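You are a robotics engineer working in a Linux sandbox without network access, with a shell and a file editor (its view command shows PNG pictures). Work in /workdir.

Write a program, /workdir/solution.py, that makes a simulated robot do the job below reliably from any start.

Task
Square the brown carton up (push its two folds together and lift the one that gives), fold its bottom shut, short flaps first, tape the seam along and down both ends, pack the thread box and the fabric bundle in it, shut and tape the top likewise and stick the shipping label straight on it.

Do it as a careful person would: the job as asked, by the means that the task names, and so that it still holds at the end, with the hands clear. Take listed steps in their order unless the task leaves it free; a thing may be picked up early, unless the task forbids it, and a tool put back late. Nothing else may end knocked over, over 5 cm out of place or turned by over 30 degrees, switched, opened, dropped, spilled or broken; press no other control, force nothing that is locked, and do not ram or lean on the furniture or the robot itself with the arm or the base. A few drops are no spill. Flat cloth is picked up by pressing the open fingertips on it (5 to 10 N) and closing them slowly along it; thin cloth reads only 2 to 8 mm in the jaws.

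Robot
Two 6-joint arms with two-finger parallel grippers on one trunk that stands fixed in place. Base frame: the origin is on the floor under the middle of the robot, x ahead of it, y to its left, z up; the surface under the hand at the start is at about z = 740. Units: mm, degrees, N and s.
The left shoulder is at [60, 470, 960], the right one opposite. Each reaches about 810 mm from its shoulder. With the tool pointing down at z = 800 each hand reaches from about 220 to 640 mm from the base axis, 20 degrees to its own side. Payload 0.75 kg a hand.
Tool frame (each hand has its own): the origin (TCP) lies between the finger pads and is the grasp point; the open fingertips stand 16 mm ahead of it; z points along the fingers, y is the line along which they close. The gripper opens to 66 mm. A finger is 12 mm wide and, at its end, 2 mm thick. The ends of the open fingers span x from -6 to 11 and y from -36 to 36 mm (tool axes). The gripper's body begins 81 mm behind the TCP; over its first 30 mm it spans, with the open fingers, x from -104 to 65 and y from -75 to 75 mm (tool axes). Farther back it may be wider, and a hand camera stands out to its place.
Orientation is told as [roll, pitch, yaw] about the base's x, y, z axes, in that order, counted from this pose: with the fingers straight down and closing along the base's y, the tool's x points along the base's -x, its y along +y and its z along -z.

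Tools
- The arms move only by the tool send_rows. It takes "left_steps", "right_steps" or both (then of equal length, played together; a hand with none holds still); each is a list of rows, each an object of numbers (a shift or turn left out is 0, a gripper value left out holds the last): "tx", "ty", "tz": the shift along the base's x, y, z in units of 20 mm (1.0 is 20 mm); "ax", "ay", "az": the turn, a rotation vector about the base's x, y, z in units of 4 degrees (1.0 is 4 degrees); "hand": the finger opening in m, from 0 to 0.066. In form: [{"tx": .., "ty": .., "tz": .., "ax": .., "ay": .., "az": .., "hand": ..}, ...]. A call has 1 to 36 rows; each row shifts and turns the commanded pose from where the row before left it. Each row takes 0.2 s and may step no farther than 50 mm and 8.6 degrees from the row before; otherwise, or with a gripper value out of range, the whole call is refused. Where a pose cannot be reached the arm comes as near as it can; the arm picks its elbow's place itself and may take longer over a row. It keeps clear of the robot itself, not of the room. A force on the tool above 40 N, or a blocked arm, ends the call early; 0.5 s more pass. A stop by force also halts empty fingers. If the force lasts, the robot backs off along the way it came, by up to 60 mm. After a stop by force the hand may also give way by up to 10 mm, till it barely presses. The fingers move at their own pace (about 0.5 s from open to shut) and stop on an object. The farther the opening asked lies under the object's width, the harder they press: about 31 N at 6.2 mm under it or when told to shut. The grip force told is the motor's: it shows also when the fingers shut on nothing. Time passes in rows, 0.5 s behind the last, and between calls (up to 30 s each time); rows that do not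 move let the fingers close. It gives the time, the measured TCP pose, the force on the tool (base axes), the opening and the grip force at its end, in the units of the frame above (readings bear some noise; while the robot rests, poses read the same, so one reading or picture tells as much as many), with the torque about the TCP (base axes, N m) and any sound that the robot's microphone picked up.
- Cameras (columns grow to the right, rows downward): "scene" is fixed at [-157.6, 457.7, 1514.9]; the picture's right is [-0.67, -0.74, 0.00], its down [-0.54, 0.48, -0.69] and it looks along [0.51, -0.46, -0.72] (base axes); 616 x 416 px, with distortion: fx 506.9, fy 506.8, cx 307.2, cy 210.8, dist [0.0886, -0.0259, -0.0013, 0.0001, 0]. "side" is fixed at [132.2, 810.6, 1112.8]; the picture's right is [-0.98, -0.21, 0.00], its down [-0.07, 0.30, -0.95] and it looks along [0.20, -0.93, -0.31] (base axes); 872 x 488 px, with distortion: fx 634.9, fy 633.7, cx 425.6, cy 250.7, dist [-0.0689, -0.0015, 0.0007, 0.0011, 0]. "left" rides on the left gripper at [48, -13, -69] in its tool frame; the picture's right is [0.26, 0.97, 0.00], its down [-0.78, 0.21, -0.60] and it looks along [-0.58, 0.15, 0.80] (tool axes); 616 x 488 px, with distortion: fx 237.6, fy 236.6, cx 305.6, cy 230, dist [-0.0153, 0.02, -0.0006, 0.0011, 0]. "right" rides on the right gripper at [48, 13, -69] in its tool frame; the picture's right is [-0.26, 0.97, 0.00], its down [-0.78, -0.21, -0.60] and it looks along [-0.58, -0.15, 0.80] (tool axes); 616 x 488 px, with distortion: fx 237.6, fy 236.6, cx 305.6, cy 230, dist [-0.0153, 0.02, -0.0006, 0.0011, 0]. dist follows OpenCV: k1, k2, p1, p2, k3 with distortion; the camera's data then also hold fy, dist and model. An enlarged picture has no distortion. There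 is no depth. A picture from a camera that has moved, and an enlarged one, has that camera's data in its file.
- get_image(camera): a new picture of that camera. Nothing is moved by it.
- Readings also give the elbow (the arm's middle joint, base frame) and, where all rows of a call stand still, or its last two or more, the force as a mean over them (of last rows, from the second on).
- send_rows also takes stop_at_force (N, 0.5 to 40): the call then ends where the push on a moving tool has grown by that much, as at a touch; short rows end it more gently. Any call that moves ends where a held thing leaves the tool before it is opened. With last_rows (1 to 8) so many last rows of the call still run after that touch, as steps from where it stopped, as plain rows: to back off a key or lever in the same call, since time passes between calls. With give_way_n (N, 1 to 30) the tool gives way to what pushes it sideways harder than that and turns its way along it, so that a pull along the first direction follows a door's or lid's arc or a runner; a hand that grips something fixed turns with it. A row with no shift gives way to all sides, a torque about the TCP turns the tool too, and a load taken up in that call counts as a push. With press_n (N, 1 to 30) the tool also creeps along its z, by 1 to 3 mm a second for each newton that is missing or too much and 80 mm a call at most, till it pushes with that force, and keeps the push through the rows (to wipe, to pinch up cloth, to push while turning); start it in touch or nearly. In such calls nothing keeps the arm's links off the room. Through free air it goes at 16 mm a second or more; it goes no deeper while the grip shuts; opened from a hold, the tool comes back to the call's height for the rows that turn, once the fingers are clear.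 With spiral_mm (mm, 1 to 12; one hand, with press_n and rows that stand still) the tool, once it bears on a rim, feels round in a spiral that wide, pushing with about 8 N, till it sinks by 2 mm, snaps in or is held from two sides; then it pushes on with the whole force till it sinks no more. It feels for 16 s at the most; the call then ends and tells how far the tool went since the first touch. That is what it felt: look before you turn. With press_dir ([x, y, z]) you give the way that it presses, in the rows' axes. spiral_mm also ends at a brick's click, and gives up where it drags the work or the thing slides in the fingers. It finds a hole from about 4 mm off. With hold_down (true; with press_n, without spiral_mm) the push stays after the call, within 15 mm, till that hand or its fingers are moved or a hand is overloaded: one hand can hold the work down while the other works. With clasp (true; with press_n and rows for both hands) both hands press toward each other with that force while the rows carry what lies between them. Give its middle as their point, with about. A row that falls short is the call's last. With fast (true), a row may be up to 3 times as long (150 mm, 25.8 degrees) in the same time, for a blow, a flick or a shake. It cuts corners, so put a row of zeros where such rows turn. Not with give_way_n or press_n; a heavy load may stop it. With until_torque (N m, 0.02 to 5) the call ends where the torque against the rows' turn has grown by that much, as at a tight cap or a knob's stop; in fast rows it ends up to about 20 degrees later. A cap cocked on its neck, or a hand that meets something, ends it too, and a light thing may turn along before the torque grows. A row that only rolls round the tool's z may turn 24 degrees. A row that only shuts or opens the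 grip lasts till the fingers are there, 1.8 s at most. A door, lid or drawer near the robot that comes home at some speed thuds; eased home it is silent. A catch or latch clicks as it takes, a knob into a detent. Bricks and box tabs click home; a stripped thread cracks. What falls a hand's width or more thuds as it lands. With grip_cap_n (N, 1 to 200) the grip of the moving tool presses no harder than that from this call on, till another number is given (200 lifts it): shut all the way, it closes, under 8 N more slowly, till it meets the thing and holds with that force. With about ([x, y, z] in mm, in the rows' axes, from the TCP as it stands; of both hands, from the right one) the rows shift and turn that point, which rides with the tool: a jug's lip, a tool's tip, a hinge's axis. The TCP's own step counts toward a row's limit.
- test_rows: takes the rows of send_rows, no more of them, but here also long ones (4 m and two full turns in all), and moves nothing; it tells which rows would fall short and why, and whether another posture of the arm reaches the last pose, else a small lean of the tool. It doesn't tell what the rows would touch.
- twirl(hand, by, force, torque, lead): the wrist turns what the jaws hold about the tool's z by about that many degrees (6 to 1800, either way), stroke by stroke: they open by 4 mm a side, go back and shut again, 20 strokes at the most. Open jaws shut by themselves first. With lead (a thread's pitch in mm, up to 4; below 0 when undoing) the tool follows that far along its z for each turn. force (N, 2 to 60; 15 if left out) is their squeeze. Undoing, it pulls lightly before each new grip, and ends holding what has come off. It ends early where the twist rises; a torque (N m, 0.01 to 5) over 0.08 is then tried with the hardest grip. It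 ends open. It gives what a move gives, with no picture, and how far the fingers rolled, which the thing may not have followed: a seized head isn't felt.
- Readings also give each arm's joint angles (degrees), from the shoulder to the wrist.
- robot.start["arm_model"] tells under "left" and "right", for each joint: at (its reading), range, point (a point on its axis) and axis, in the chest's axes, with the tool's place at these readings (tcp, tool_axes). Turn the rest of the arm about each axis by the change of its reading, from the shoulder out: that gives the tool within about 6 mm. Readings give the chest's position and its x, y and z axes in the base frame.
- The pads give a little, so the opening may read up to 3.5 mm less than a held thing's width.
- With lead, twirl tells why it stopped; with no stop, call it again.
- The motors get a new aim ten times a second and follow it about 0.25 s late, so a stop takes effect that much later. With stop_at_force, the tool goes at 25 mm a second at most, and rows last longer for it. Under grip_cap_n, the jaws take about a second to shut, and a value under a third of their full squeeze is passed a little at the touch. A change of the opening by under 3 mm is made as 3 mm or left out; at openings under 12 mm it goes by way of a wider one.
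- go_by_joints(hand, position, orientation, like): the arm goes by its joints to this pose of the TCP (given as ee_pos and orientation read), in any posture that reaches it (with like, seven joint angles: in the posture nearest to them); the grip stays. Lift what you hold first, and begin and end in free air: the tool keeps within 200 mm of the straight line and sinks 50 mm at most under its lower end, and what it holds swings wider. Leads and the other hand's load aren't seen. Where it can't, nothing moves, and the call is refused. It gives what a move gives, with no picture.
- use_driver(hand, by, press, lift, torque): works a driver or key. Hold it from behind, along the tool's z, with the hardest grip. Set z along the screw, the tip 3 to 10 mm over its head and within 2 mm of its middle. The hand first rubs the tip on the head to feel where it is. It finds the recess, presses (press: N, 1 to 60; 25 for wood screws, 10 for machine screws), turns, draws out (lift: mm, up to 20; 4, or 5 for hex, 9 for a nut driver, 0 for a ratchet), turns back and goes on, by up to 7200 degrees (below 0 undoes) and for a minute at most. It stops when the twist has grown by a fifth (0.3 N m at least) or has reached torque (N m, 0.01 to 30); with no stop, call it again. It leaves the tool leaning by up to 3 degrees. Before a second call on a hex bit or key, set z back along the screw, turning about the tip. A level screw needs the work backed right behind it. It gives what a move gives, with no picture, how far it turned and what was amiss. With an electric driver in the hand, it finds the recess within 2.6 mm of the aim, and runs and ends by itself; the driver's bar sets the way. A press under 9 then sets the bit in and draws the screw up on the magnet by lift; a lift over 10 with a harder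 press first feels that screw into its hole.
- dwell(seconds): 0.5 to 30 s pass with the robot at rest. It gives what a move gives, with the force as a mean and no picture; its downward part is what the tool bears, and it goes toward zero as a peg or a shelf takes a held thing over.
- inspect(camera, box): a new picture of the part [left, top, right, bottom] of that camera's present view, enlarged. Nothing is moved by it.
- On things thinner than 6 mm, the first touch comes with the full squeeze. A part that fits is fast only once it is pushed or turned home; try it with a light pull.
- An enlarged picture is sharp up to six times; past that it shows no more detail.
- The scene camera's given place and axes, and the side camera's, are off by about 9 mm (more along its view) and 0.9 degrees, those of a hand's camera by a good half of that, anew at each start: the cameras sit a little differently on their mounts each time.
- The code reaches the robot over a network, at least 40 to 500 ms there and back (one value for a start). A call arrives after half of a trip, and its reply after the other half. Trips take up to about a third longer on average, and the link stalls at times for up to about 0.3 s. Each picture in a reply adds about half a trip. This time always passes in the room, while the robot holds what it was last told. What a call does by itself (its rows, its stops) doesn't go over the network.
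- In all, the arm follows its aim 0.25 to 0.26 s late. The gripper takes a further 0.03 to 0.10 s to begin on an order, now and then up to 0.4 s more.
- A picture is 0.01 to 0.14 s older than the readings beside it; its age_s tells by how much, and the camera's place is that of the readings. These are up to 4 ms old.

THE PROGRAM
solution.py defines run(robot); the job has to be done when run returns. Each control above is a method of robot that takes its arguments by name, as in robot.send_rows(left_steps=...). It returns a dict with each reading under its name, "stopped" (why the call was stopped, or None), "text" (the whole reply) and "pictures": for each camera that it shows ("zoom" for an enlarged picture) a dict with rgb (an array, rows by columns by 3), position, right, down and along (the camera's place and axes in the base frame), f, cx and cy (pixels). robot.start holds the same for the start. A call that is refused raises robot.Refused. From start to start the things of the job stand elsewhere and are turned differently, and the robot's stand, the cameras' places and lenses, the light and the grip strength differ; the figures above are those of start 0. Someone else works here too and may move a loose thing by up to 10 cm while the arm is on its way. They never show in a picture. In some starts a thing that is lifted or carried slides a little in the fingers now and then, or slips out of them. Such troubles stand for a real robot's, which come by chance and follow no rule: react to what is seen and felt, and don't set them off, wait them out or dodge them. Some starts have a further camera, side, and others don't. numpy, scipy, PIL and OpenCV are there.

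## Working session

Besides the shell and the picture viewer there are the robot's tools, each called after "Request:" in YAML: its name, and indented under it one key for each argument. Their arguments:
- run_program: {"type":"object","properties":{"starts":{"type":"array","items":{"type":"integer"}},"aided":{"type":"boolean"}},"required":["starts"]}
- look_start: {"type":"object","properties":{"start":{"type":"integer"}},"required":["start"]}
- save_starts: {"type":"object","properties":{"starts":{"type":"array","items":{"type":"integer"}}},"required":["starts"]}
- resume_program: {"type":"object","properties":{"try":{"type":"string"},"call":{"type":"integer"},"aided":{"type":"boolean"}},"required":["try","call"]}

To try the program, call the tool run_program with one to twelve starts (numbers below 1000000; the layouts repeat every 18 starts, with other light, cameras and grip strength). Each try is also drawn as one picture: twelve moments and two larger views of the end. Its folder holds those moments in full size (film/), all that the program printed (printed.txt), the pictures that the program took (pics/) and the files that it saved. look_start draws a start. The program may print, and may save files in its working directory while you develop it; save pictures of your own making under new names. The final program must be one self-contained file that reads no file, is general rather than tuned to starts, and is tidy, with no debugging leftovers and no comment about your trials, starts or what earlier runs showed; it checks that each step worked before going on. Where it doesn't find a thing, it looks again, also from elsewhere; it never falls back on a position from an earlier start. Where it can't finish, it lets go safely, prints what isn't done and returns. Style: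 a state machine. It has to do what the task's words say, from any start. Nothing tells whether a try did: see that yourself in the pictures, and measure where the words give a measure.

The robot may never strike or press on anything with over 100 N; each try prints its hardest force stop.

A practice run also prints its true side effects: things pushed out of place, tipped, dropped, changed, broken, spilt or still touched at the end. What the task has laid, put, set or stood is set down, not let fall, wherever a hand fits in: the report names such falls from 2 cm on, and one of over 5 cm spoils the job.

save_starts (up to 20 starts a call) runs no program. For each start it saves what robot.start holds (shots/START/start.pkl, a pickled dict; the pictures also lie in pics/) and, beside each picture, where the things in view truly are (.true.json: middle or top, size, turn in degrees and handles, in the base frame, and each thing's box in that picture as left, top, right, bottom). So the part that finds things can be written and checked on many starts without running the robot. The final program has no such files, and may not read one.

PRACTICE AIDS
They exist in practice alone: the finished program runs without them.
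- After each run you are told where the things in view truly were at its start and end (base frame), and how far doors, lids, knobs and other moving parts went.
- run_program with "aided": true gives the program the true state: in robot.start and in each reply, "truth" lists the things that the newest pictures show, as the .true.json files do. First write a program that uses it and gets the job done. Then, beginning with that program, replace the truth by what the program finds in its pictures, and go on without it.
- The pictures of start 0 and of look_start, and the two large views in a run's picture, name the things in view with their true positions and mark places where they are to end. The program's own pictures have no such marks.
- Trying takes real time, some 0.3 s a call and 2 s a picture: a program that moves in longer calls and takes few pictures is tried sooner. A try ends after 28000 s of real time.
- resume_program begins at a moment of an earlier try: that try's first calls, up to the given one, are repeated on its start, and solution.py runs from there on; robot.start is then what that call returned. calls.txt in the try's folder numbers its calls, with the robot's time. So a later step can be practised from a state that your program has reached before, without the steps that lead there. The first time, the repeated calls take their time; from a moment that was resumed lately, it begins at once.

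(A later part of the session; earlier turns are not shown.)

```bash
cd /workdir && sed -n 720,1130p /tmp/sol.py
```

```text
        contrast = np.minimum(np.linalg.norm(drop(shades), axis=2), 0.7)
        steps = np.where(outline[:, None], np.minimum(drop(like) + 0.5 * contrast, 3 * drop(like)),
                         1.5 * (colour != "black") * contrast * np.maximum(like[:, :-4], like[:, 4:]))
        return np.where(hidden[:, :-4] + hidden[:, 2:-2] + hidden[:, 4:] > 0.3, np.nan, steps)

    def match(self, faces, colour):
        """How well faces in the camera's frame explain the picture: the evidence, and the outline's points found and sought."""
        _, points, normals, outline = self.edges(faces)
        if not len(points):
            return 0.0, 0, 0
        steps = self.steps(colour, points, normals, outline, 1).max(axis=1)
        seen = np.isfinite(steps)
        area = ((2 * self.colours[colour] - 1) * (1 - self.hidden[colour]))[self.paint(faces) > 0].sum()
        return area / 80 + np.sum(np.minimum(steps[seen], 0.7) - 0.14), np.sum(steps[seen & outline] > 0.25), np.sum(seen & outline)


class Fit:
    """A shape with its edges moved onto those in the views, and the cameras as they fit best.

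    An edge is looked for within each of the reaches in turn. The more trust, the less the given values change.
    """

    def __init__(self, shape, values, views, reaches=(22, 16, 12, 8, 5, 4, 3), after=None, trust=1.0):
        self.shape, self.views, self.spreads = shape, views, shape.spreads / trust
        count, plays = len(values), block_diag(*(np.diag(view.play) for view in views))
        sways = [np.hstack([view.sway, play]) for view, play in zip(views, np.split(plays, len(views)))]
        self.change = np.r_[np.zeros(count), after.change[count:] if after else np.zeros(sways[0].shape[1])]
        self.covariance = np.eye(len(self.change))
        for reach in (*reaches, None):
            self.values = values + self.change[:count] * self.spreads
            offs = [sway @ self.change[count:] for sway in sways]
            self.cameras = [view.camera @ Pose(off[:3], turn(off[3:])) for view, off in zip(views, offs)]
            if reach:
                self.improve(sways, reach)
        evidence, self.found, self.sought = self.judge(self.values)
        self.merit = evidence * self.found

    def improve(self, sways, reach):
        count = len(self.values)
        trials = np.array([self.shape.faces(self.values + step * self.spreads) for step in 1e-3 * np.eye(count + 1, count, -1)])
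        slopes, misses, weights = [np.zeros((0, len(self.change)))], [[]], [[]]
        for view, camera, sway in zip(self.views, self.cameras, sways):
            local = camera.inv()(trials)
            local = np.vstack([local, [Pose(e[:3], turn(e[3:])).inv()(local[0]) for e in 1e-3 * np.eye(6)]])
            (a, b, share), points, normals, outline = view.edges(local[0])
            if not len(points):
                continue
            steps = np.nan_to_num(view.steps(self.shape.colour, points, normals, outline, reach + 1))
            inner = steps[:, 1:-1]
            peaks = np.where((inner >= steps[:, :-2]) & (inner >= steps[:, 2:]), inner, 0)
            best = np.argmax(np.minimum(peaks, 0.6) * (1 - 0.6 * np.abs(np.arange(-reach, reach + 1)) / reach), axis=1)
            rows = np.arange(len(best))
            before, peak, behind = (steps[rows, best + i] for i in range(3))
            corners = local.reshape(len(local), -1, 3)
            spots = view.project(corners[1:, a] + share * (corners[1:, b] - corners[1:, a]))
            moved = 1e3 * np.sum((spots - points) * normals, axis=2).T
            slopes.append(np.hstack([moved[:, :count], moved[:, count:] @ sway]))
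            misses.append(best - reach + np.clip(0.5 * (before - behind) / np.minimum(before - 2 * peak + behind, -1e-3), -0.5, 0.5))
            weights.append(ramp(peaks[rows, best], 0.1, 0.4) * np.where(outline, 0.12, 0.05 if reach < 10 else 0.01))
        slopes, misses, weights, step = np.vstack(slopes), np.concatenate(misses), np.concatenate(weights), 0 * self.change
        for scale in (reach, reach / 2, reach / 3, reach / 4):
            weighted = slopes.T * weights / (1 + ((misses - slopes @ step) / scale) ** 2)
            self.covariance = np.linalg.inv(weighted @ slopes + np.eye(len(step)))
            step = self.covariance @ (weighted @ misses - self.change)
        self.change = self.change + step

    def judge(self, values):
        """The evidence for these values in all views, and which share is found of how many points of the outline."""
        faces = self.shape.faces(values)
        evidence, found, sought = np.sum([view.match(camera.inv()(faces), self.shape.colour)
                                          for view, camera in zip(self.views, self.cameras)], axis=0)
        return evidence, found / (sought + 5), sought

    def in_sight(self):
        """Which share of the corners is in the picture and clear of the fingers, in the best view."""
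        corners = self.shape.faces(self.values)[:, :4].reshape(1, -1, 3)
        return max(1 - sample(np.pad(view.hidden["white"], 1, constant_values=1), 1 + view.project(camera.inv()(corners))).mean()
                   for view, camera in zip(self.views, self.cameras))

    def refined(self):
        """Tries each of the shape's hinges at all its angles, and fits again."""
        values = self.values
        for index, angles in self.shape.ranges.items():
            trials = [values] + [np.r_[values[:index], angle, values[index + 1:]] for angle in angles]
            values = max(trials, key=lambda trial: self.judge(trial)[0])
        return max(self, Fit(self.shape, values, self.views, (12, 8, 5, 4, 3), self), key=lambda fit: fit.merit)


def candidates(faces, views, colour, low, high, yaws, count):
    """The likeliest x, y and yaw, within a part of the table, of faces that are given at x, y and yaw 0."""
    middles = faces.mean(axis=1, keepdims=True)
    inner = (middles + 0.75 * (faces[:, ::faces.shape[1] // 4] - middles)).reshape(-1, 3)
    places = np.array([(x, y, 0) for x in np.arange(low[0], high[0], 10) for y in np.arange(low[1], high[1], 10)])
    scores = np.zeros((len(yaws), len(places)))
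    for view in views:
        hidden = view.hidden[colour]
        like = np.pad(view.colours[colour] * (1 - hidden) + 0.35 * hidden, 1, constant_values=0.35)
        shifts = (places - places.mean(axis=0)) @ view.camera.R
        for score, yaw in zip(scores, yaws):
            seen_from = view.camera.inv() @ Pose(places.mean(axis=0), rz(yaw))
            spots, normals = view.outline(seen_from(faces))
            some = slice(None, None, 1 + len(spots) // 40)
            spots, outward = spots[some], np.pad(normals[some], ((0, 0), (0, 1)))
            for sign, points in ((0.4, seen_from(inner)), (0.6, spots - 7 * outward), (-1, spots + 9 * outward)):
                if len(points):
                    score += sign * sample(like, 1 + view.project(shifts[:, None] + points)).mean(axis=1)
    found = []
    for _ in range(count):
        k, i = np.unravel_index(scores.argmax(), scores.shape)
        found.append(vec(*places[i, :2], yaws[k]))
        scores[np.ix_(np.abs(wrap(yaws - yaws[k])) < 25, np.linalg.norm(places - places[i], axis=1) < 40)] = -9
    return found


def vantage(target, azimuth, elevation, distance):
    """The tool pose from which a hand's camera sees the target just over the fingertips."""
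    back = rz(azimuth) @ (cos(elevation), 0, sin(elevation))
    R = axes(-back, x=rz(azimuth) @ (sin(elevation), 0, -cos(elevation))) @ ry(17)
    return Pose(target + distance * back - R @ (48, 0, -69), R)


# ---------------------------------------------------------------- looking

MIDDLE = vec(410, -15, 830)  # of the space in front of the robot
CARTON_VANTAGES = ((138, 55, 430), (160, 62, 430), (110, 50, 410), (150, 42, 420))  # azimuth, elevation, distance
SIDE_VANTAGES = (((410, 330), 175, 470), ((580, 340), 170, 430), ((330, 300), 150, 400), ((500, 200), 140, 420), ((520, 450), 195, 420))


def search(shapes, views, middle, reach):
    """The best fit of any of the shapes within reach of a place on the table."""
    fits = []
    for shape in shapes:
        yaws = np.arange(0, shape.period, 10.0) - 130
        for usual in shape.usual:
            places = candidates(shape.faces(np.r_[0, 0, 0, usual]), views, shape.colour, middle[:2] - reach, middle[:2] + reach,
                                yaws, shape.period // 180 + 1 if usual else 8)
            fits += [Fit(shape, np.r_[place, usual], views) for place in places]
    return max((fit.refined() for fit in sorted(fits, key=lambda fit: -fit.merit)[:3]), key=lambda fit: fit.merit)


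def shows_tape(fit, index, spots):
    """Which of these spots of a standing carton are redder, for their brightness, than the board beside them in a fit's view."""
    across = vec(-10, 0, 10, -56, -46, 46, 56)[:, None, None] * EY
    view, seen_from = fit.views[index], fit.cameras[index].inv() @ fit.shape.pose(fit.values)
    tint = sample(view.shades, view.project(seen_from(spots + across))) @ (1 / 3, 0, 1)
    return np.median(tint[:3], axis=0) - np.median(tint[3:], axis=0) > 0.06


class Eyes:
    """Finds things with the hands' cameras, and learns the arms' errors from each find."""

    def __init__(self, robot, arms):
        self.robot, self.arms, self.calibration = robot, arms, Calibration()
        self.seen = {}  # the newest fit of each thing

    def view(self, hand):
        picture = self.robot.get_image(camera=hand)["pictures"][hand]
        opening, seats = self.arms.opening[hand], self.calibration.seats[hand]
        if opening > WIDE - 2 and len(seats) < 5:
            view = View(picture, hand, opening, self.arms.joints[hand], self.calibration)
            fingers = Held(lambda _: finger_faces(opening), "black", np.zeros(0))
            fits = [Fit(fingers, np.zeros(0), [view.seen_from(mount_of(hand).shifted(shift), (6, 0.01))])
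                    for shift in np.vstack([np.zeros(3), 7 * np.eye(3), -7 * np.eye(3)])]
            best = max(fits, key=lambda fit: fit.merit)
            if best.found > 0.6:
                seats.append(best.cameras[0].p)
        return View(picture, hand, opening, self.arms.joints[hand], self.calibration)

    def views_from(self, hands, target, azimuth, elevation, distance):
        self.arms.travel({h: vantage(target, SIDE[h] * azimuth, elevation, distance) for h in hands}, dict.fromkeys(hands, WIDE))
        return [self.view(h) for h in hands]

    def pose(self, name):
        return self.seen[name].shape.pose(self.seen[name].values)

    def accept(self, name, fit):
        """Keeps a fit and what it has shown of the arms."""
        errors = slice(len(fit.values), len(fit.values) + 18)
        self.calibration.learn(fit.change[errors], fit.covariance[errors, errors])
        for hand in HANDS:
            self.arms.correct(hand, self.calibration.of(hand)[:6])
        self.seen[name] = fit
        if name == "carton":
            place = flat_pose(*fit.values[:3])
            corners = place.inv()(fit.shape.faces(fit.values)).reshape(-1, 3)
            middle = (corners.min(axis=0) + corners.max(axis=0)) * (0.5, 0.5, 0)
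            self.arms.obstacle = place @ Pose(middle), corners.max(axis=0) - middle + 2
        return self.pose(name)

    def carton(self, stances, possible, hands):
        """Finds the carton in one of the stances, or else in any possible one, and tells in which."""
        place = self.pose("carton").p if "carton" in self.seen else MIDDLE
        self.arms.obstacle = flat_pose(*place[:2], 0), vec(190, 215, max(TALLEST[stance] for stance in stances))
        for attempt, angles in enumerate(CARTON_VANTAGES):
            views = self.views_from(hands, MIDDLE, *angles)
            known = "carton" in self.seen and not attempt
            fit = search([STANCES[s] for s in (stances if attempt < 2 else possible)], views, place, 140 if known else 230)
            if fit.found > 0.72 - 0.04 * attempt and fit.in_sight() > 0.5:
                self.accept("carton", fit)
                return next(stance for stance, shape in STANCES.items() if shape is fit.shape)
        raise Trouble("the carton is not to be seen")

    def thing(self, name, hand, closely=True):
        """Finds a thing on a hand's side of the table."""
        shape = THINGS[name]
        places = [(vec(x, SIDE[hand] * y, shape.height), azimuth, distance) for (x, y), azimuth, distance in SIDE_VANTAGES]
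        if name in self.seen:
            places.insert(0, (self.pose(name).p, None, 330))
        for attempt in range(8):
            if not places:
                break
            target, azimuth, distance = places.pop(0)
            near = azimuth is None
            if near:
                azimuth = 180 + SIDE[hand] * heading(target - shoulder(hand))
                target = target - rz(SIDE[hand] * (azimuth - 180)) @ (30, 0, 0)
            if ease(hand, vantage(target, SIDE[hand] * azimuth, 60, distance)) > 0:
                fit = search([shape], self.views_from([hand], target, azimuth, 60, distance), target, 150 if near else 300)
                if fit.found > 0.62 and fit.in_sight() > 0.7:
                    pose = self.accept(name, fit)
                    if near or not closely or np.linalg.norm(pose.p - target) < 60:
                        return pose
                    places.insert(0, (pose.p, None, 330))
                    closely = False
        raise Trouble("the %s is not to be seen" % name)

    def again(self, name, hands):
        """Looks at a thing from where the hands are. Gives its pose, or None if it is not seen near where it was."""
        last, views = self.seen[name], [self.view(h) for h in hands]
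        fit = max((Fit(last.shape, last.values, views, reaches, trust=2.5) for reaches in ((12, 8, 5, 4, 3), (34, 24, 16, 10, 6, 4, 3))),
                  key=lambda fit: fit.merit)
        return self.accept(name, fit) if fit.found > 0.55 else None

    def shows_inside(self, name):
        """Whether a thing's colour is seen through the mouth of the carton as it was last found."""
        fit, pixels = self.seen["carton"], 0
        mouth = self.pose("carton")(box_faces((*-HALF, 0), (*HALF, 0))[4:])
        for view, camera in zip(fit.views, fit.cameras):
            pixels += np.sum(view.paint(camera.inv()(mouth)) * (view.colours[THINGS[name].colour] > 0.6))
        return pixels > 60

    def seam_taped(self):
        """Which share of the seam shows tape on the carton as it was last found."""
        fit, seam = self.seen["carton"], [(x, 0, CARD) for x in range(-95, 96, 10)]
        return np.any([shows_tape(fit, index, seam) for index in range(len(fit.views))], axis=0).mean()

    def ends_taped(self):
        """Whether tape runs down both ends. The left camera has seen the near one; the right one goes to see the far one."""
        near, box = self.seen["carton"], self.pose("carton")
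        target = box((HALF[0] - 20, 0, -30))
        azimuth = next((a for a in (50, 60, 70) if ease("right", vantage(target, box.yaw - a, 40, 260)) > 15), 80)
        far = Fit(near.shape, near.values, self.views_from(["right"], target, azimuth - box.yaw, 40, 260))
        return all(shows_tape(fit, 0, [(end * (HALF[0] + CARD), 0, -depth) for depth in (16, 22, 28)]).mean() > 0.5
                   for fit, end in ((near, -1), (far, 1)))

    def stuck_label(self):
        """The label's pose on the carton as it was last found, or None if it is not seen on it."""
        fit, box = self.seen["carton"], self.pose("carton")
        views = [view.seen_from(camera) for view, camera in zip(fit.views, fit.cameras)]
        label = max((Fit(STUCK_LABEL, np.r_[box((x, y, 0))[:2], box.yaw], views) for x in (-25, 0, 25) for y in (0, 30)),
                    key=lambda fit: fit.merit)
        pose = STUCK_LABEL.pose(label.values)
        return pose if label.found > 0.6 and (np.abs(box.inv()(pose.p))[:2] < HALF).all() else None

    def gun_hold(self):
        """The right tool's pose in the frame of the tape gun that it holds."""
        view = self.view("right")
        view = view.seen_from(view.mount)
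        held = Held(lambda v: gun_hold(v[0], (v[1], -18, v[2])).inv()(gun_faces()), "red", vec(2.5, 10, 2.5))
        best = max((Fit(held, vec(GUN_PITCH, along, 0), [view]) for along in (-66, -54)), key=lambda fit: fit.merit)
        if best.found < 0.5:
            raise Trouble("the tape gun does not sit in the hand as it should")
        return gun_hold(best.values[0], (best.values[1], -18, best.values[2]))

    def gun_error(self, box, gun):
        """By how much, in the shut carton's axes, the left camera sees the gun's roller off from where it is taken to be."""
        view, faces = self.view("left"), box(carton_faces(90, [90] * 4))
        carton = max((Fit(Held(lambda _: faces, "brown", np.zeros(0)), np.zeros(0), [view.seen_from(view.camera, (12, 3))], reaches)
                      for reaches in ((22, 16, 12, 8, 5, 4, 3), (45, 34, 24, 16, 10, 6, 4, 3))), key=lambda fit: fit.merit)
        if carton.found < 0.45:
            return None
        view, warmth = view.seen_from(carton.cameras[0], (0.1, 0.05)), view.shades[..., 1]
        board = np.median(warmth[view.paint(view.camera.inv()(faces)) * view.colours["brown"] > 0.6])
        view.colours, view.hidden = {"orange": ramp(warmth - board, 0.15, 0.4)}, {"orange": view.hidden["white"]}
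        web = Held(lambda v: gun.turned(box.R @ v[3:], gun(ROLLER)).shifted(box.R @ v[:3])(web_faces()), "orange", vec(12, 15, 6, 3, 1, 3))
        roller = max((Fit(web, vec(x, y, 0, 0, 0, 0), [view], (24, 16, 10, 6, 4, 3)) for x in (-8, 8) for y in (-15, 0, 15)),
                     key=lambda fit: fit.merit)
        return roller.values[:3] if roller.found > 0.55 else None


# ---------------------------------------------------------------- squaring the carton up

LEFT_FOLD = HALF[0] + 2.0  # the flat carton's edges, in its lying frame
RIGHT_FOLD = -HALF[0] - 2 * HALF[1] - 2.0
# A push opens the carton only if the fingertips' edges meet the folds level with the creases.
SQUEEZES = ((16, 20, 18), (17, 16, 22), (15, 25, 24))  # the left hand's lean, the right one's roll, the push


def right_corner(wall):
    """Where the right fold is, in the lying frame, with the short walls raised by this angle."""
    return vec(0, -HALF[0] - 2 * HALF[1] * cos(wall), CARD + 2 * HALF[1] * sin(wall))


def next_when_lying(job):
    """The state that follows for a carton that lies on a long wall."""
    if job.wall > 8:
        return stand_tube if job.wall > 83 else square_up
    if not job.opening_place:  # the hands beside the carton have to stay short of the label's feeder and of the roll of tape
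        label, gun = job.eyes.thing("label", "left", closely=False), job.eyes.thing("tape gun", "right", closely=False)
        job.opening_place = flat_pose(np.clip(min(label.p[0] - 112, gun(HUB)[0] - 100), 372, 430), 22, 0)
    return snap_open if max(job.box.gap(job.opening_place) / vec(17, 7)) < 1 else place_flat


def place_flat(job):
    """Drags the flat carton under both hands' fingertips to where there is room to open it."""
    arms, goal = job.arms, job.opening_place
    middle = Pose((0, -HALF[1], 0))

    def finger(hand, pose, height=0.0, push=0.0):
        spot = (pose @ middle)((0, 115 * SIDE[hand], 9 + height))
        return tool(spot, leaning(vec(-0.5, SIDE[hand], 0), 16, -EX)).pushing(-push * EZ)

    lying = job.approach("carton", lambda: {h: finger(h, job.box, 30) for h in HANDS}, dict.fromkeys(HANDS, 0))
    start, end = lying @ middle, goal @ middle
    way = [Pose(start.toward(end, min(1, 2 * s)).p, start.toward(end, s).R) @ middle.inv() for s in np.linspace(0, 1, 9)]
    job.must(arms.move({h: [finger(h, lying), finger(h, lying, push=5)] for h in HANDS}, step=9), "met something over the carton")
    job.must(arms.move({h: [finger(h, pose, push=5) for pose in way] for h in HANDS}, step=12), "could not drag the carton")
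    arms.move({h: [finger(h, goal), finger(h, goal, 40)] for h in HANDS})
    return look_at_carton


def snap_open(job):
    """Pushes the two folds together and lifts the right one, which gives, until the walls rise."""
    arms = job.arms
    lean, roll, hardest = SQUEEZES[job.retries % len(SQUEEZES)]
    edges = {"left": (-3.3, 0, TIP), "right": (-3.3, -20, TIP)}

    def beside():
        """The right hand is open and rolled: with its outer fingertip on the table, the inner one is at the crease."""
        return {"left": job.box @ tool((0, LEFT_FOLD + 12, 29), leaning(EY, lean, EY), edges["left"]),
                "right": job.box @ tool((0, RIGHT_FOLD - 13, 34), leaning(-EY, 19, -EY) @ rz(-roll), edges["right"])}

    lying = job.approach("carton", beside, {"left": 0, "right": 36})
    across = lying.R[:, 1]
    arms.shift(dict.fromkeys(HANDS, -16 * EZ), step=8)
    job.must(arms.feel(dict.fromkeys(HANDS, -EZ), 30), "did not feel the table")
    spare = (arms.at["left"](edges["left"]) - arms.at["right"](edges["right"])) @ across - (LEFT_FOLD - RIGHT_FOLD) - 3
    left, right = arms.aim["left"], arms.aim["right"]
    arms.move({"left": [left.shifted(up * EZ - inward * across) for up, inward in ((4, 0), (1, 1), (0.5, 4), (0.5, spare))],
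               "right": [right.pushing(-6 * EZ)] * 4}, step=4)
    job.must(arms.feel({"left": -across}, 32, 4), "did not feel the folds")
    left, right = arms.aim["left"].shifted(-0.5 * EZ), right.shifted(-arms.lead("right")[2] * EZ)

    def squeeze(stations, **options):
        """Takes the right fold to these angles of the walls with these pushes; the left hand leans out of their way."""
        leans = [np.interp(wall, (35, 62), (0, 24 - lean)) for wall, _ in stations]
        return arms.move({"left": [left.turned(-more * lying.R[:, 0], left((8, 0, TIP))).pushing(-0.7 * push * across - 5 * EZ)
                                   for more, (_, push) in zip(leans, stations)],
                          "right": [right.shifted(lying.R @ (right_corner(wall) - right_corner(0))).pushing(push * across - 4 * (wall == 0) * EZ)
                                    for wall, push in stations]}, **options)

    job.must(squeeze(((0, 3), (0, 9), (4.2, 13), (4.2, hardest), (4.5, hardest)), rows=3), "the folds do not give")
    job.must(squeeze(((9, hardest - 2), (16, 11), (25, 8), (35, 7)), step=9), "the folds do not give")
    highest = 63 if arms.lead("right") @ across < 6 else 35
    job.must(squeeze([(wall, 6) for wall in range(35, highest + 1, 4)], step=14), "the walls do not rise")
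    squeeze([(wall, 2 - (highest - wall) / 12) for wall in range(highest - 11, 7, -11)], step=22)
    arms.shift({"left": 10 * across + 50 * EZ, "right": -15 * across + 60 * EZ})
    return look_at_carton


def square_up(job):
    """Bends the walls far past upright, so that they spring back to square."""
    arms = job.arms
    level = dict.fromkeys(HANDS, 0.0)  # how much higher than seen each hand has felt its support

    def slid(wall):
        """The carton goes to the right as it narrows, which makes room for the left hand."""
        room = np.clip(job.box.p[1] + 80, 0, 2 * HALF[1] * (cos(job.wall) - cos(np.clip(wall, job.wall, max(job.wall, 75)))))
        return job.box @ Pose((0, -room, 0))

    def corner(wall, push=0.0, down=0.0, height=0.0, gap=0.0):
        """The open right hand astride the upper right corner, one fingertip on the top."""
        reach = WIDE / cos(20) if wall < 70 else WIDE * (cos(20) + sin(20) * cos(wall) / sin(wall))
        spot = right_corner(wall) + (0, reach - CARD * sin(wall) - gap, CARD + level["right"] + height)
        return (slid(wall) @ tool(spot, leaning(-EY, 20, -EX), (2, WIDE / 2, TIP))).pushing(job.box.R @ (0, push, -down))

    def blocking(wall, gap=0.0, height=2.0):
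        """The left fingertips at the foot of the left wall, which keep the carton from sliding."""
        lean, lift = np.interp(wall, (40, 88), (15, 44)), np.interp(wall, (45, 70), (0, 4))
        pose = slid(wall) @ tool((0, LEFT_FOLD + 3 + gap, level["left"] + height + lift), leaning(EY, lean, -EX), (2, 0, TIP))
        return pose.pushing(-np.clip(wall / 20, 1, 4) * (gap == 0) * job.box.R[:, 1])

    lying = job.approach("carton", lambda: {"left": blocking(job.wall, 14, 30), "right": corner(job.wall, height=26, gap=20)},
                         {"left": 0})
    first = job.wall
    job.must(arms.move({"left": blocking(first, 12, 6), "right": corner(first, height=9, gap=20)}, step=8),
             "met something beside the carton")
    job.must(arms.feel({"left": -EZ}, 27), "did not feel the table")
    level["left"] = arms.aim["left"].p[2] - blocking(first, 12, 0).p[2]
    arms.move({"left": [blocking(first, 12, 8), blocking(first, 8, 3)]}, step=4)
    walls = np.linspace(first, 92, 16)
    job.must(arms.move({"left": [blocking(a) for a in walls], "right": [corner(a, np.interp(a, (20, 60), (1, 3)), 0, 9) for a in walls]},
                       step=12, spin=4), "the walls do not rise")
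    job.must(arms.feel({"right": -EZ}, 27), "did not feel the carton's top")
    level["right"] = arms.aim["right"].p[2] - corner(92).p[2]
    job.must(arms.move({"left": blocking(90), "right": corner(97, 4, 17)}, step=4), "the walls do not rise")
    job.must(arms.move({"left": [blocking(90, 14, 14), blocking(90, 30, 50), blocking(40, 90, 170).shifted(slid(90).p - slid(40).p)]},
                       step=16), "the left hand is caught")
    job.must(arms.move({"right": [corner(a, 3, np.interp(a, (100, 135), (17, 10))) for a in range(100, 136, 5)]}, step=8),
             "the walls do not bend")
```

```bash
cd /workdir && sed -n 1130,1610p /tmp/sol.py
```

```text
             "the walls do not bend")
    job.robot.dwell(seconds=3)
    arms.move({"right": [corner(a, height=9, gap=5) for a in range(130, 79, -10)]}, step=14)
    arms.shift({"right": lying.R @ (0, -40, 50)})
    return look_at_carton


def stand_tube(job):
    """Stands the square tube up with its bottom flaps on top."""
    goal = flat_pose(np.clip(job.box.p[0] - 22, 345, 385), 0, 0)
    job.stances = ("lying", "bottom")
    stand_up(job, side_flap_holds(HALF[0], 39, 30, 19), HEIGHT / 2 + FLAP, HALF[1] + CARD, goal)
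    return look_at_carton


# ---------------------------------------------------------------- shutting an end

def work_place(height):
    """Where the standing carton is in easy reach of both hands and of the tape gun."""
    return flat_pose(*((396, -50) if height > TABLE + HEIGHT + FLAP / 2 else (418, -42)), -23, height)


def astray(box, distance, angle):
    """Whether the carton stands farther than that from the work place."""
    return max(box.gap(work_place(box.p[2])) / vec(distance, angle)) > 1


def next_when_standing(job):
    """The state that follows for a standing carton, by how far its upper end is shut."""
    long, short = [job.flaps[h] for h in HANDS], [job.flaps["near"], job.flaps["far"]]
    if job.gun_home:
        return fetch_gun
    along = job.eyes.seam_taped() if job.end in job.strip_sounded_right else 0
    if job.end not in job.sealed and along > 0.9 and job.strip_sounded_right[job.end] and job.eyes.ends_taped():
        job.sealed.add(job.end)
    if job.end in job.sealed:
        return turn_over if job.end == "bottom" else next_when_sealed(job)
    if along > 0.25 or min(long) > 38:
        return hold_shut if in_gun_reach(job.box) else shift_carton
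    if max(long) > 22:
        return fold_long_flaps
    if job.end not in job.splayed or max(long) > -4 or astray(job.box, 40, 13):
        return place_carton
    if job.end == "top" and still_to_pack(job):
        return pack
    return fold_long_flaps if min(short) > 62 else fold_short_flaps


def long_flap_pinch(hand, angle):
    """A hand's hold on the upper edge of the long flap on its side."""
    x, tilt = {"left": (-35, 35), "right": (20, 0)}[hand]
    upright = Pose((x, SIDE[hand] * (HALF[1] + CARD / 2), 57), axes((sin(tilt), 0, -cos(tilt)), x=-EX))
    return flap(hand, angle) @ flap(hand, 0).inv() @ upright


def place_carton(job):
    """Carries the open carton to the work place by its long flaps and bends them out of the way."""
    arms = job.arms
    splay = {"left": -10, "right": -14}
    holds = {h: long_flap_pinch(h, min(splay[h], job.flaps[h])) for h in HANDS}

    def astride(hand):
        return job.box @ Pose(long_flap_pinch(hand, job.flaps[hand]).p, holds[hand].R)

    box = job.approach("carton", lambda: {h: astride(h).shifted(65 * EZ) for h in HANDS})
    job.must(arms.move({h: [astride(h), box @ holds[h]] for h in HANDS}, step=10), "met something at the long flaps")
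    arms.grip(dict.fromkeys(HANDS, 0), rows=5)
    job.must(min(arms.opening.values()) > 1, "missed a long flap")
    goal = work_place(box.p[2])
    way = [box.toward(goal, s).shifted(12 * EZ) for s in np.linspace(0, 1, 8)] + [goal.shifted(-3 * EZ)]
    job.must(arms.move({h: [p @ holds[h] for p in way] for h in HANDS}, step=14, spin=4), "could not carry the carton")

    def bent(share):
        return {h: goal.shifted(-5 * EZ) @ long_flap_pinch(h, splay[h] + share * out) for h, out in (("left", -40), ("right", -56))}

    job.must(arms.move({h: [bent(s)[h] for s in np.linspace(0, 1, 11)] for h in HANDS}), "could not bend the flaps out")
    job.robot.dwell(seconds=1.5)
    arms.move({h: [bent(s)[h] for s in (0.8, 0.6, 0.4, 0.3)] for h in HANDS})
    arms.grip(dict.fromkeys(HANDS, 50))
    arms.shift({h: -50 * arms.at[h].R[:, 2] + 20 * EZ for h in HANDS})
    job.splayed.add(job.end)
    return look_at_carton


def short_flap_push(hand, angle):
    """Shut fingers on the outer face of a short flap: the left hand's on the near one, the right's on the far."""
    back = np.interp(angle, (105, 135), (0.34, 0.12))
    name, across, lean, roll = {"left": ("near", 5, (back, 0.09), 30), "right": ("far", 30, (-0.1, 0.53), -115)}[hand]
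    spot = flap(name, angle)((0, CARD, 60)) + across * EY
    return tool(spot, axes((*lean, -1), x=rz(roll) @ EX), (2, 0, TIP))


def fold_short_flaps(job):
    """Bends both short flaps well past level, so that they stay nearly shut by themselves."""
    arms = job.arms
    first = {"left": job.flaps["near"] - 25, "right": job.flaps["far"] - 25}
    deepest = 138 if job.end == "bottom" else 124
    outside = {h: short_flap_push(h, first[h]) for h in HANDS}
    box = job.approach("carton", lambda: {h: job.box @ outside[h].shifted((0, 40 * SIDE[h], 55)) for h in HANDS}, dict.fromkeys(HANDS, 0))
    job.must(arms.move({h: box @ outside[h] for h in HANDS}, step=14), "met something beside the short flaps")
    arms.move({h: [box @ short_flap_push(h, a) for a in np.linspace(first[h], deepest, 16)] for h in HANDS}, step=11)
    job.robot.dwell(seconds=3)
    arms.move({h: [box @ short_flap_push(h, a) for a in (120, 100, 80, 60)] for h in HANDS}, step=14)
    arms.shift({h: -80 * arms.aim[h].R[:, 2] for h in HANDS})
    return look_at_carton


def right_flap_push(angle, x=55.0):
    """The right hand's shut fingers on the outer face of the right flap."""
    return tool(flap("right", angle)((-x, CARD, 52)), leaning(-EY, 22, -EY))


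def astride_seam(angle=90.0):
    """The open left hand with one fingertip on the left flap; once that is shut, the other is on the right one."""
    return tool(flap("left", angle)((-18, CARD, 60 - angle / 8)), leaning(-EX, 58, EX), (-4, -WIDE / 2, TIP))


def fold_long_flaps(job):
    """The right hand holds the short flaps down until the left flap covers them; then the right flap follows."""
    arms = job.arms
    tilt, covered = (80, 75) if job.end == "bottom" else (61, 63)
    uncovered = job.flaps["left"] < 22

    def between(height, aside=0.0):
        return job.box @ tool((0, 13 - aside, height), leaning(-EY, 22, -EY))

    def edge(angle, back=0.0):
        return job.box @ flap("left", angle) @ Pose((-88 - back, CARD / 2, 52), axes((sin(tilt), 0, -cos(tilt)), x=EZ))

    def outside(height):
        return job.box @ right_flap_push(job.flaps["right"], -25).shifted((0, -50, height))

    box = job.approach("carton", lambda: {"right": between(105, 25) if uncovered else outside(60),
                                          "left": edge(job.flaps["left"], 70).shifted(70 * EZ)})
    first, angles = job.flaps["left"], job.flaps
    job.must(arms.move({"right": between(40) if uncovered else arms.aim["right"], "left": edge(first, 50)}, step=15),
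             "met something over the flaps")
    arms.settle(HANDS)
    job.must(arms.move({"right": between(-24) if uncovered else arms.aim["right"], "left": edge(first)}, step=7),
             "could not press the short flaps down")
    arms.grip({"left": 0})
    job.must(arms.opening["left"] > 1, "missed the left flap")
    job.must(arms.move({"left": [edge(a).shifted(-5 * EZ) for a in np.linspace(first, 55, 12)]}, step=6), "the left flap jams")
    if uncovered:
        arms.grip({"right": 14}, rows=2)
        job.must(arms.move({"right": [between(20, 20), between(115, 45)]}), "the right hand is caught")
    arms.move({"left": [edge(a).shifted(-6 * EZ) for a in (60, covered)], "right": [outside(75), outside(60)]},
              step=15, grips={"right": 0})
    job.must(arms.move({"right": outside(0)}, step=15), "met something beside the right flap")
    way = [box @ right_flap_push(a, np.interp(a, (55, 85), (-25, 55))).shifted(-2 * EZ) for a in np.linspace(angles["right"], 85, 14)]
    job.must(arms.move({"right": way + [(box @ right_flap_push(90)).pushing(-8 * EZ)]}, step=12), "the right flap jams")
    arms.grip({"left": 20})
    arms.move({"left": edge(covered, 48).shifted(14 * EZ)}, step=10)
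    above = box @ astride_seam(15).shifted(25 * EZ)
    arms.move({"left": [above.shifted(box.R @ (-80, 0, 5)), above]}, step=15, grips={"left": WIDE})
    arms.settle(["left"])
    job.must(arms.move({"left": [box @ astride_seam(a) for a in range(15, 91, 15)]}, step=8), "the left flap jams")
    return hand_over


def hold_shut(job):
    """Puts both hands back on long flaps that have stayed nearly shut."""
    arms = job.arms
    holds = {"left": astride_seam(), "right": right_flap_push(90)}
    box = job.approach("carton", lambda: {h: (job.box @ holds[h]).shifted(75 * EZ) for h in HANDS}, {"right": 0})
    job.must(arms.move({"left": box @ holds["left"], "right": (box @ holds["right"]).pushing(-8 * EZ)}, step=10),
             "could not press the flaps down")
    return hand_over


def carry_carton(job, goal):
    """Takes two opposite corners of the shut carton between the open fingers, and carries it to the goal."""
    arms = job.arms

    def astride(hand, box, gap=0.0, push=0.0):
        side = SIDE[hand]
        corner, outward = side * vec(-HALF[0] - CARD, HALF[1] + CARD, 0), side * unit((-1, 1, 0))
        hold = tool(corner + (gap - WIDE / 2) * outward - 35 * EZ, leaning(side * EY, 20, outward))
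        return (box @ hold).pushing(-push * box.R @ unit(corner))

    box = job.approach("carton", lambda: {h: astride(h, job.box, 25).shifted(85 * EZ) for h in HANDS})
    job.must(arms.move({h: [astride(h, box, 20), astride(h, box), astride(h, box, push=8)] for h in HANDS}, step=10),
             "could not take the carton")
    way = [box.toward(goal, s).shifted(12 * EZ) for s in np.linspace(0, 1, 9)] + [goal.shifted(-3 * EZ)]
    job.must(arms.move({h: [astride(h, pose, push=8) for pose in way] for h in HANDS}, step=10, spin=3), "could not carry the carton")
    arms.move({h: [astride(h, goal), astride(h, goal, 25), astride(h, goal, 25).shifted(70 * EZ)] for h in HANDS}, step=12)


def shift_carton(job):
    """Brings the shut carton back to the work place."""
    carry_carton(job, work_place(job.box.p[2]))
    return look_at_carton


def hand_over(job):
    """Leaves the left hand holding both long flaps shut, and frees the right one."""
    arms, box = job.arms, job.box
    job.must(arms.move({"left": (box @ astride_seam()).pushing(-19 * EZ)}), "could not hold the carton")
    arms.move({"right": box @ right_flap_push(90).shifted((0, -40, 70))})
    job.find_carton(["right"])
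    off = job.box.inv()(arms.tip("left")) - astride_seam()((0, 0, TIP))
    job.must((np.abs(off) < (28, 20, 14)).all(), "the left hand is not astride the shut seam")
    job.must(in_gun_reach(job.box), "the carton is out of the tape gun's reach")
    return take_gun


# ---------------------------------------------------------------- taping

SEAM_END = HALF[0] + CARD + ROLLER_RADIUS  # the roller's middle, as it touches an end wall
FAR_LEG, NEAR_LEG = 44.0, 38.0             # so far the roller is told down each end; at the near one it overshoots
ROLLING_PUSH = 12.5


def gun_hold(pitch=GUN_PITCH, tcp=(-61, -18, 0)):
    """The tool in the gun's frame: on the handle, with the camera toward the nose."""
    return Pose(tcp, ry(-pitch) @ DOWN @ rz(180))


def rollable(hand, pose, limit=168.0):
    """The pose, rolled just enough about the fingers for the wrist to reach it."""
    q = inverse(hand, pose)
    return pose if q is None else pose @ Pose(R=rz(-SIDE[hand] * (np.clip(q[5], -limit, limit) - q[5])))


def gun_at(box, x, z, tilt, y=0.0):
    """The gun's pose with the roller's middle x along the seam and z over the top."""
    return box @ Pose((x, y, z + CARD), ry(tilt) @ NOSE_DOWN) @ Pose(-ROLLER)


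def rolling(hold, box, x, z, tilt, y=0.0, push=(0, 0)):
    """The hand's pose for that, pushing along and up.

    It allows for the gun twisting about the fingers under load, and for its straying to the right as it comes nearer.
    """
    gun = gun_at(box, x, z, tilt, y + 5 * ramp(-x, -40, SEAM_END))
    hand = gun @ hold
    force = box.R @ (push[0], 0, push[1])
    load = hand.pushing(force, gun(ROLLER)).push + hand.pushing(GUN_WEIGHT * EZ, gun(GUN_BALANCE)).push
    twist = np.clip(0.007 * load[3:] @ hand.R[:, 2], -6, 6)
    return (hand @ Pose(R=rz(twist))).pushing(force, gun(ROLLER))


def in_gun_reach(box):
    """Whether the gun can be taken from end to end of a carton that stands so."""
    stations = ((SEAM_END + 14, -FAR_LEG, -11), (SEAM_END + 4, 24, -15), (-SEAM_END, -NEAR_LEG, -68))
    return min(ease("right", rolling(gun_hold(), box, *station)) for station in stations) > 9 and not astray(box, 60, 18)


def gun_grip(lying):
    """The hand on the handle of the gun as it lies."""
    return rollable("right", lying @ gun_hold(5, (-48, -17, 5)))


def holds_gun(job):
    return 15 < job.arms.opening["right"] < 36


def gun_aloft(job):
    """Two poses high over the gun's place: as it was picked up, and turned for the seam."""
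    high = gun_grip(job.gun_home).shifted(230 * EZ)
    return high, Pose(high.p + 40 * EZ, axes(-EZ, y=rolling(job.gun_hold, work_place(0), 0, 0, 0).R[:, 1]))


def pick_up_gun(job):
    """In a light grip the gun tips as it is lifted, nose down, until its handle rests against the hand."""
    arms = job.arms
    lying = job.approach("tape gun", lambda: {"right": gun_grip(job.eyes.pose("tape gun")).shifted(65 * EZ)}, {"right": 56})
    job.gun_home = job.gun_home or lying
    job.must(arms.move({"right": gun_grip(lying)}, step=9), "met something at the tape gun")
    arms.grip({"right": 0}, rows=7, grip_cap_n=12)
    job.must(holds_gun(job), "missed the tape gun")
    arms.carry("right", GUN_WEIGHT, gun_hold().inv()(GUN_BALANCE))
    job.must(arms.shift({"right": 230 * EZ}, step=14), "could not lift the tape gun")
    arms.grip({"right": 0}, grip_cap_n=200)
    job.gun_hold = job.eyes.gun_hold()


def take_gun(job):
    """Finds the tape gun and picks it up."""
    job.eyes.thing("tape gun", "right")
    pick_up_gun(job)
    return line_up_gun


def fetch_gun(job):
    """Brings a gun that has slipped away back to its place; the carton is moved if it is in the way of that."""
    lying = job.eyes.thing("tape gun", "right")
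    if max(lying.gap(job.gun_home) / vec(20, 12)) < 1:
        job.gun_home = None
        return look_at_carton
    if job.arms.room_from_carton([gun_grip(lying).shifted(height * EZ) for height in (0, 65)]) < 15:
        goals = [flat_pose(x, y, -23, job.box.p[2]) for x, y in ((350, 30), (450, 40), (380, -70))]
        carry_carton(job, max(goals, key=lambda goal: goal.gap(gun_grip(lying))[0]))
        return look_at_carton
    pick_up_gun(job)
    job.arms.shift({"right": 60 * EZ})
    return return_gun


class Roller:
    """Steers the tape gun's roller over the carton, which the left hand holds down.

    A station is the roller's x, z and tilt, and its push along and up. All is told in the carton's frame.
    """

    def __init__(self, job):
        self.job, self.arms, self.box, self.holding = job, job.arms, job.box, job.arms.aim["left"]
        self.nearest = self.box.inv()(job.arms.tip("left"))[0] + 40  # that the roller may come to the left fingertips
        self.gun = self.lag = None

    def go(self, *stations, step=5, steer=(0, 0, 0)):
        """Goes through the stations. What the roller then lags along the axes to steer is made up on the next way."""
        arms, box = self.arms, self.box
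        right = [rolling(self.job.gun_hold, box, x, z, tilt, push=push) for x, z, tilt, *push in stations]
        left = [self.holding.pushing(self.holding.push[:3] - 0.6 * along * (abs(along) > 2) * box.R[:, 0]) for *_, along, _ in stations]
        self.job.must(arms.move({"left": left, "right": right}, step=step, spin=3), "the tape gun was stopped on the carton")
        wanted = gun_at(box, *stations[-1][:3])
        self.gun = arms.at["right"] @ right[-1].inv() @ wanted
        self.lag = (wanted(ROLLER) - self.gun(ROLLER)) @ box.R
        arms.drives["right"].bias.p += box.R @ (0.85 * np.clip(self.lag, -14, 14) * steer)

    def reach(self, station, steer, step=5):
        """Goes to a station and corrects the roller's place there."""
        for _ in range(3):
            self.go(station, step=step, steer=steer)
            if np.abs(self.lag * steer).max() < 3:
                return

    def roll(self, x, tilt=-15):
        """Rolls along the seam."""
        self.go((x, ROLLER_RADIUS, tilt, -1, -ROLLING_PUSH), step=8, steer=(0.7, 1, 0))

    def stick(self, x, z, tilt, way):
        """Presses on an end wall harder and harder till the tape is heard; gives the push with which to roll on."""
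        self.arms.sounds.clear()
        for push in (5, 6, 7, 8):
            self.go((x, z, tilt, push * way, 0), steer=(0, 0.5, 0.5))
            if "rip" in self.arms.sounds or self.lag[0] * way < -16:
                break
        return (push + 1.5) * way

    def look(self, axes=(1, 1, 1)):
        """Corrects the carton's place by where the roller is seen on it. Gives the error, or None if it isn't seen."""
        error = self.job.eyes.gun_error(self.box, self.gun)
        if error is not None:
            self.box = self.box.shifted(-self.box.R @ (error * axes))
        return error

    def listen(self, where):
        """The tape rips as it is laid, and snaps if it parts."""
        self.job.must("rip" in self.arms.sounds and "snap" not in self.arms.sounds, "the tape did not stick " + where)
        self.arms.sounds.clear()


def line_up_gun(job):
    """Holds the roller over the seam in sight of the left camera, until it is seen where it is meant to be."""
    arms = job.arms
    roller = job.roller = Roller(job)
    job.strip_sounded_right[job.end] = False
    arms.swing({"right": gun_aloft(job)[1]})
    arms.swing({"right": rolling(job.gun_hold, job.box, 75, 55, -15, -140)})
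    job.must(arms.move({"right": rolling(job.gun_hold, job.box, 65, 40, -15)}, step=15), "met something over the carton")
    arms.settle(["right"])
    job.gun_hold = job.eyes.gun_hold()
    for attempt in range(4):
        roller.reach((roller.nearest + 14, 26, -15, 0, 0), (1, 1, 1), step=8)
        error = roller.look()
        if error is not None and np.abs(error).max() < 5 + 2 * attempt:
            return tape_far_half
    raise Trouble("the roller is not seen over the seam")


def tape_far_half(job):
    """Starts the strip on the far end, and rolls it up and along the seam as far as the left fingers."""
    arms, roller, end = job.arms, job.roller, SEAM_END
    roller.go((end + 16, 26, -13, 0, 0), (end + 16, -FAR_LEG, -11, 0, 0), step=12)
    arms.settle(["right"])
    roller.reach((end + 8, -FAR_LEG, -11, 0, 0), (0, 1, 1))
    roller.go((end, -FAR_LEG, -11, 0, 0))
    push = roller.stick(end, -FAR_LEG, -11, -1)
    roller.go((end, -26, -12, push, 0), steer=(0, 1, 1))
    roller.reach((end, -10, -13, push, 0), (0, 1, 1))
    roller.listen("to the far end")
    roller.go((end + 5, -6, -15, 0, 0), (end + 5, 24, -15, 0, 0), step=10)
    arms.settle(["right"])
    roller.reach((93, 22, -15, 0, 0), (1, 1, 1), step=10)
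    roller.go((93, ROLLER_RADIUS, -15, 0, -5), steer=(1, 1, 0))
    job.must(roller.lag[2] < 12, "the roller missed the top")
    roller.box = roller.box.shifted(-0.7 * roller.lag[2] * EZ)
    roller.reach((93, ROLLER_RADIUS, -15, 0, -ROLLING_PUSH), (1, 1, 0))
    roller.roll(72)
    for x in (roller.nearest + 22, roller.nearest):
        roller.roll(x)
        roller.look((0.5, 1, 0))
    roller.listen("along the seam")
    return tape_near_half


def tape_near_half(job):
    """The left hand moves aside; the strip goes on along the seam and down the near end, and is cut off there."""
    arms, roller, box, end = job.arms, job.roller, job.box, SEAM_END
    side = box @ tool((0, 56, CARD), leaning(EY, 50, EY))
    arms.move({"left": Pose(roller.holding.p + box.R @ (-45, 25, 50), roller.holding.R)}, step=12)
    arms.swing({"left": Pose(box((-80, 130, 80)), roller.holding.toward(side, 0.5).R)})
    arms.swing({"left": side.shifted(box.R @ (0, 25, 45))})
    arms.move({"left": side.shifted(20 * EZ)})
    arms.settle(["left"])
    roller.holding = side.pushing(-15 * EZ)
    job.must(arms.move({"left": roller.holding}, step=8), "could not hold the carton")
    for x, tilt in ((-8, -15), (-40, -17), (-72, -20), (-96, -25)):
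        roller.roll(x, tilt)
    roller.listen("along the seam")
    roller.go((-105, ROLLER_RADIUS, -30, 0, 0), step=30)
    job.gun_hold = job.eyes.gun_hold()
    for _ in range(3):
        roller.go((-end - 10, 8, -45, 0, 0), (-end - 10, -12, -66, 0, 0), step=30)
        arms.settle(["right"])
        roller.reach((-end - 5, -12, -68, 0, 0), (0, 1, 1))
        job.must("snap" not in arms.sounds, "the tape parted at the near edge")
        roller.go((-end, -12, -68, 0, 0))
        push = roller.stick(-end, -12, -68, 1)
        if roller.lag[0] > -16:
            break
        roller.go((-end + 10, 16, -60, 0, 0), step=12)  # it has climbed back onto the top
        roller.box = roller.box.shifted(-9 * EZ)
    roller.go((-end, -26, -68, push, 0), steer=(0, 1, 1))
    job.must(roller.lag[0] > -22, "the roller is not on the near end")
    roller.listen("to the near end")
    roller.go((-end, -NEAR_LEG, -68, push, 0), steer=(0, 1, 0))
    job.strip_sounded_right[job.end] = True
    if "snap" not in arms.sounds:
        roller.go((-end - 6, -NEAR_LEG - 6, -60, 0, 0), (-end - 24, -NEAR_LEG - 30, -36, 0, 0), step=10)
    return leave_seam


def leave_seam(job):
    """Takes the gun off to the right of the carton, which the left hand holds down till then."""
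    arms, box = job.arms, job.box
    if not holds_gun(job):
        return start_over
    x, y, z = (box.inv() @ arms.at["right"] @ job.gun_hold.inv())(ROLLER)
    if y > -130:
        arms.move({"left": arms.aim["left"].pushing(-17 * (arms.tip("left")[2] < box.p[2] + 20) * EZ)})
        off_wall = (12 * np.sign(x) * (abs(x) > HALF[0]), 0, 15)
        arms.move({"right": [arms.aim["right"].shifted(box.R @ off_wall).pushing(np.zeros(3)),
                             rolling(job.gun_hold, box, x + off_wall[0], 40, -25 if x < 0 else -12, -60)]}, step=15)
        arms.move({"right": rolling(job.gun_hold, box, 0.4 * x, 50, -10, -190),
                   "left": Pose(arms.aim["left"].p + box.R @ (0, 50, 70), arms.aim["left"].R)})
    return return_gun


def lift_gun(job):
    """Lifts the gun, if the hand still has it, so that it can be laid back."""
    arms = job.arms
    if not holds_gun(job):
        return start_over
    arms.carry("right", GUN_WEIGHT, gun_hold().inv()(GUN_BALANCE))
    arms.shift({"right": max(TABLE + 250 - arms.at["right"].p[2], 20) * EZ}, step=14)
    arms.grip({"right": 0}, grip_cap_n=200)
    arms.settle(["right"])
    return return_gun


def return_gun(job):
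    """Sets the gun's nose down where it lay and lowers its handle round that point."""
    arms = job.arms
    high, turned = gun_aloft(job)
    nose = job.gun_home((ROLLER[0] + ROLLER_RADIUS, 0, 0)) * (1, 1, 0) + (TABLE + 3) * EZ
    level = gun_grip(job.gun_home).shifted(job.gun_home.R @ (-10, 0, -2))

    def lowered(dip):
        return Pose(level.turned(job.gun_home.R @ (0, dip, 0), nose).p, level.R)

    arms.swing({"right": turned})
    arms.swing({"right": high})
    arms.move({"right": lowered(43).shifted(25 * EZ)})
    arms.settle(["right"])
    arms.move({"right": lowered(43)}, step=8, grips={"right": 0}, grip_cap_n=12)
    arms.carry("right", 1.5)
    job.must(arms.move({"right": [lowered(a) for a in range(40, -1, -4)]}, step=10), "could not lay the tape gun down")
    arms.carry("right", 0)
```

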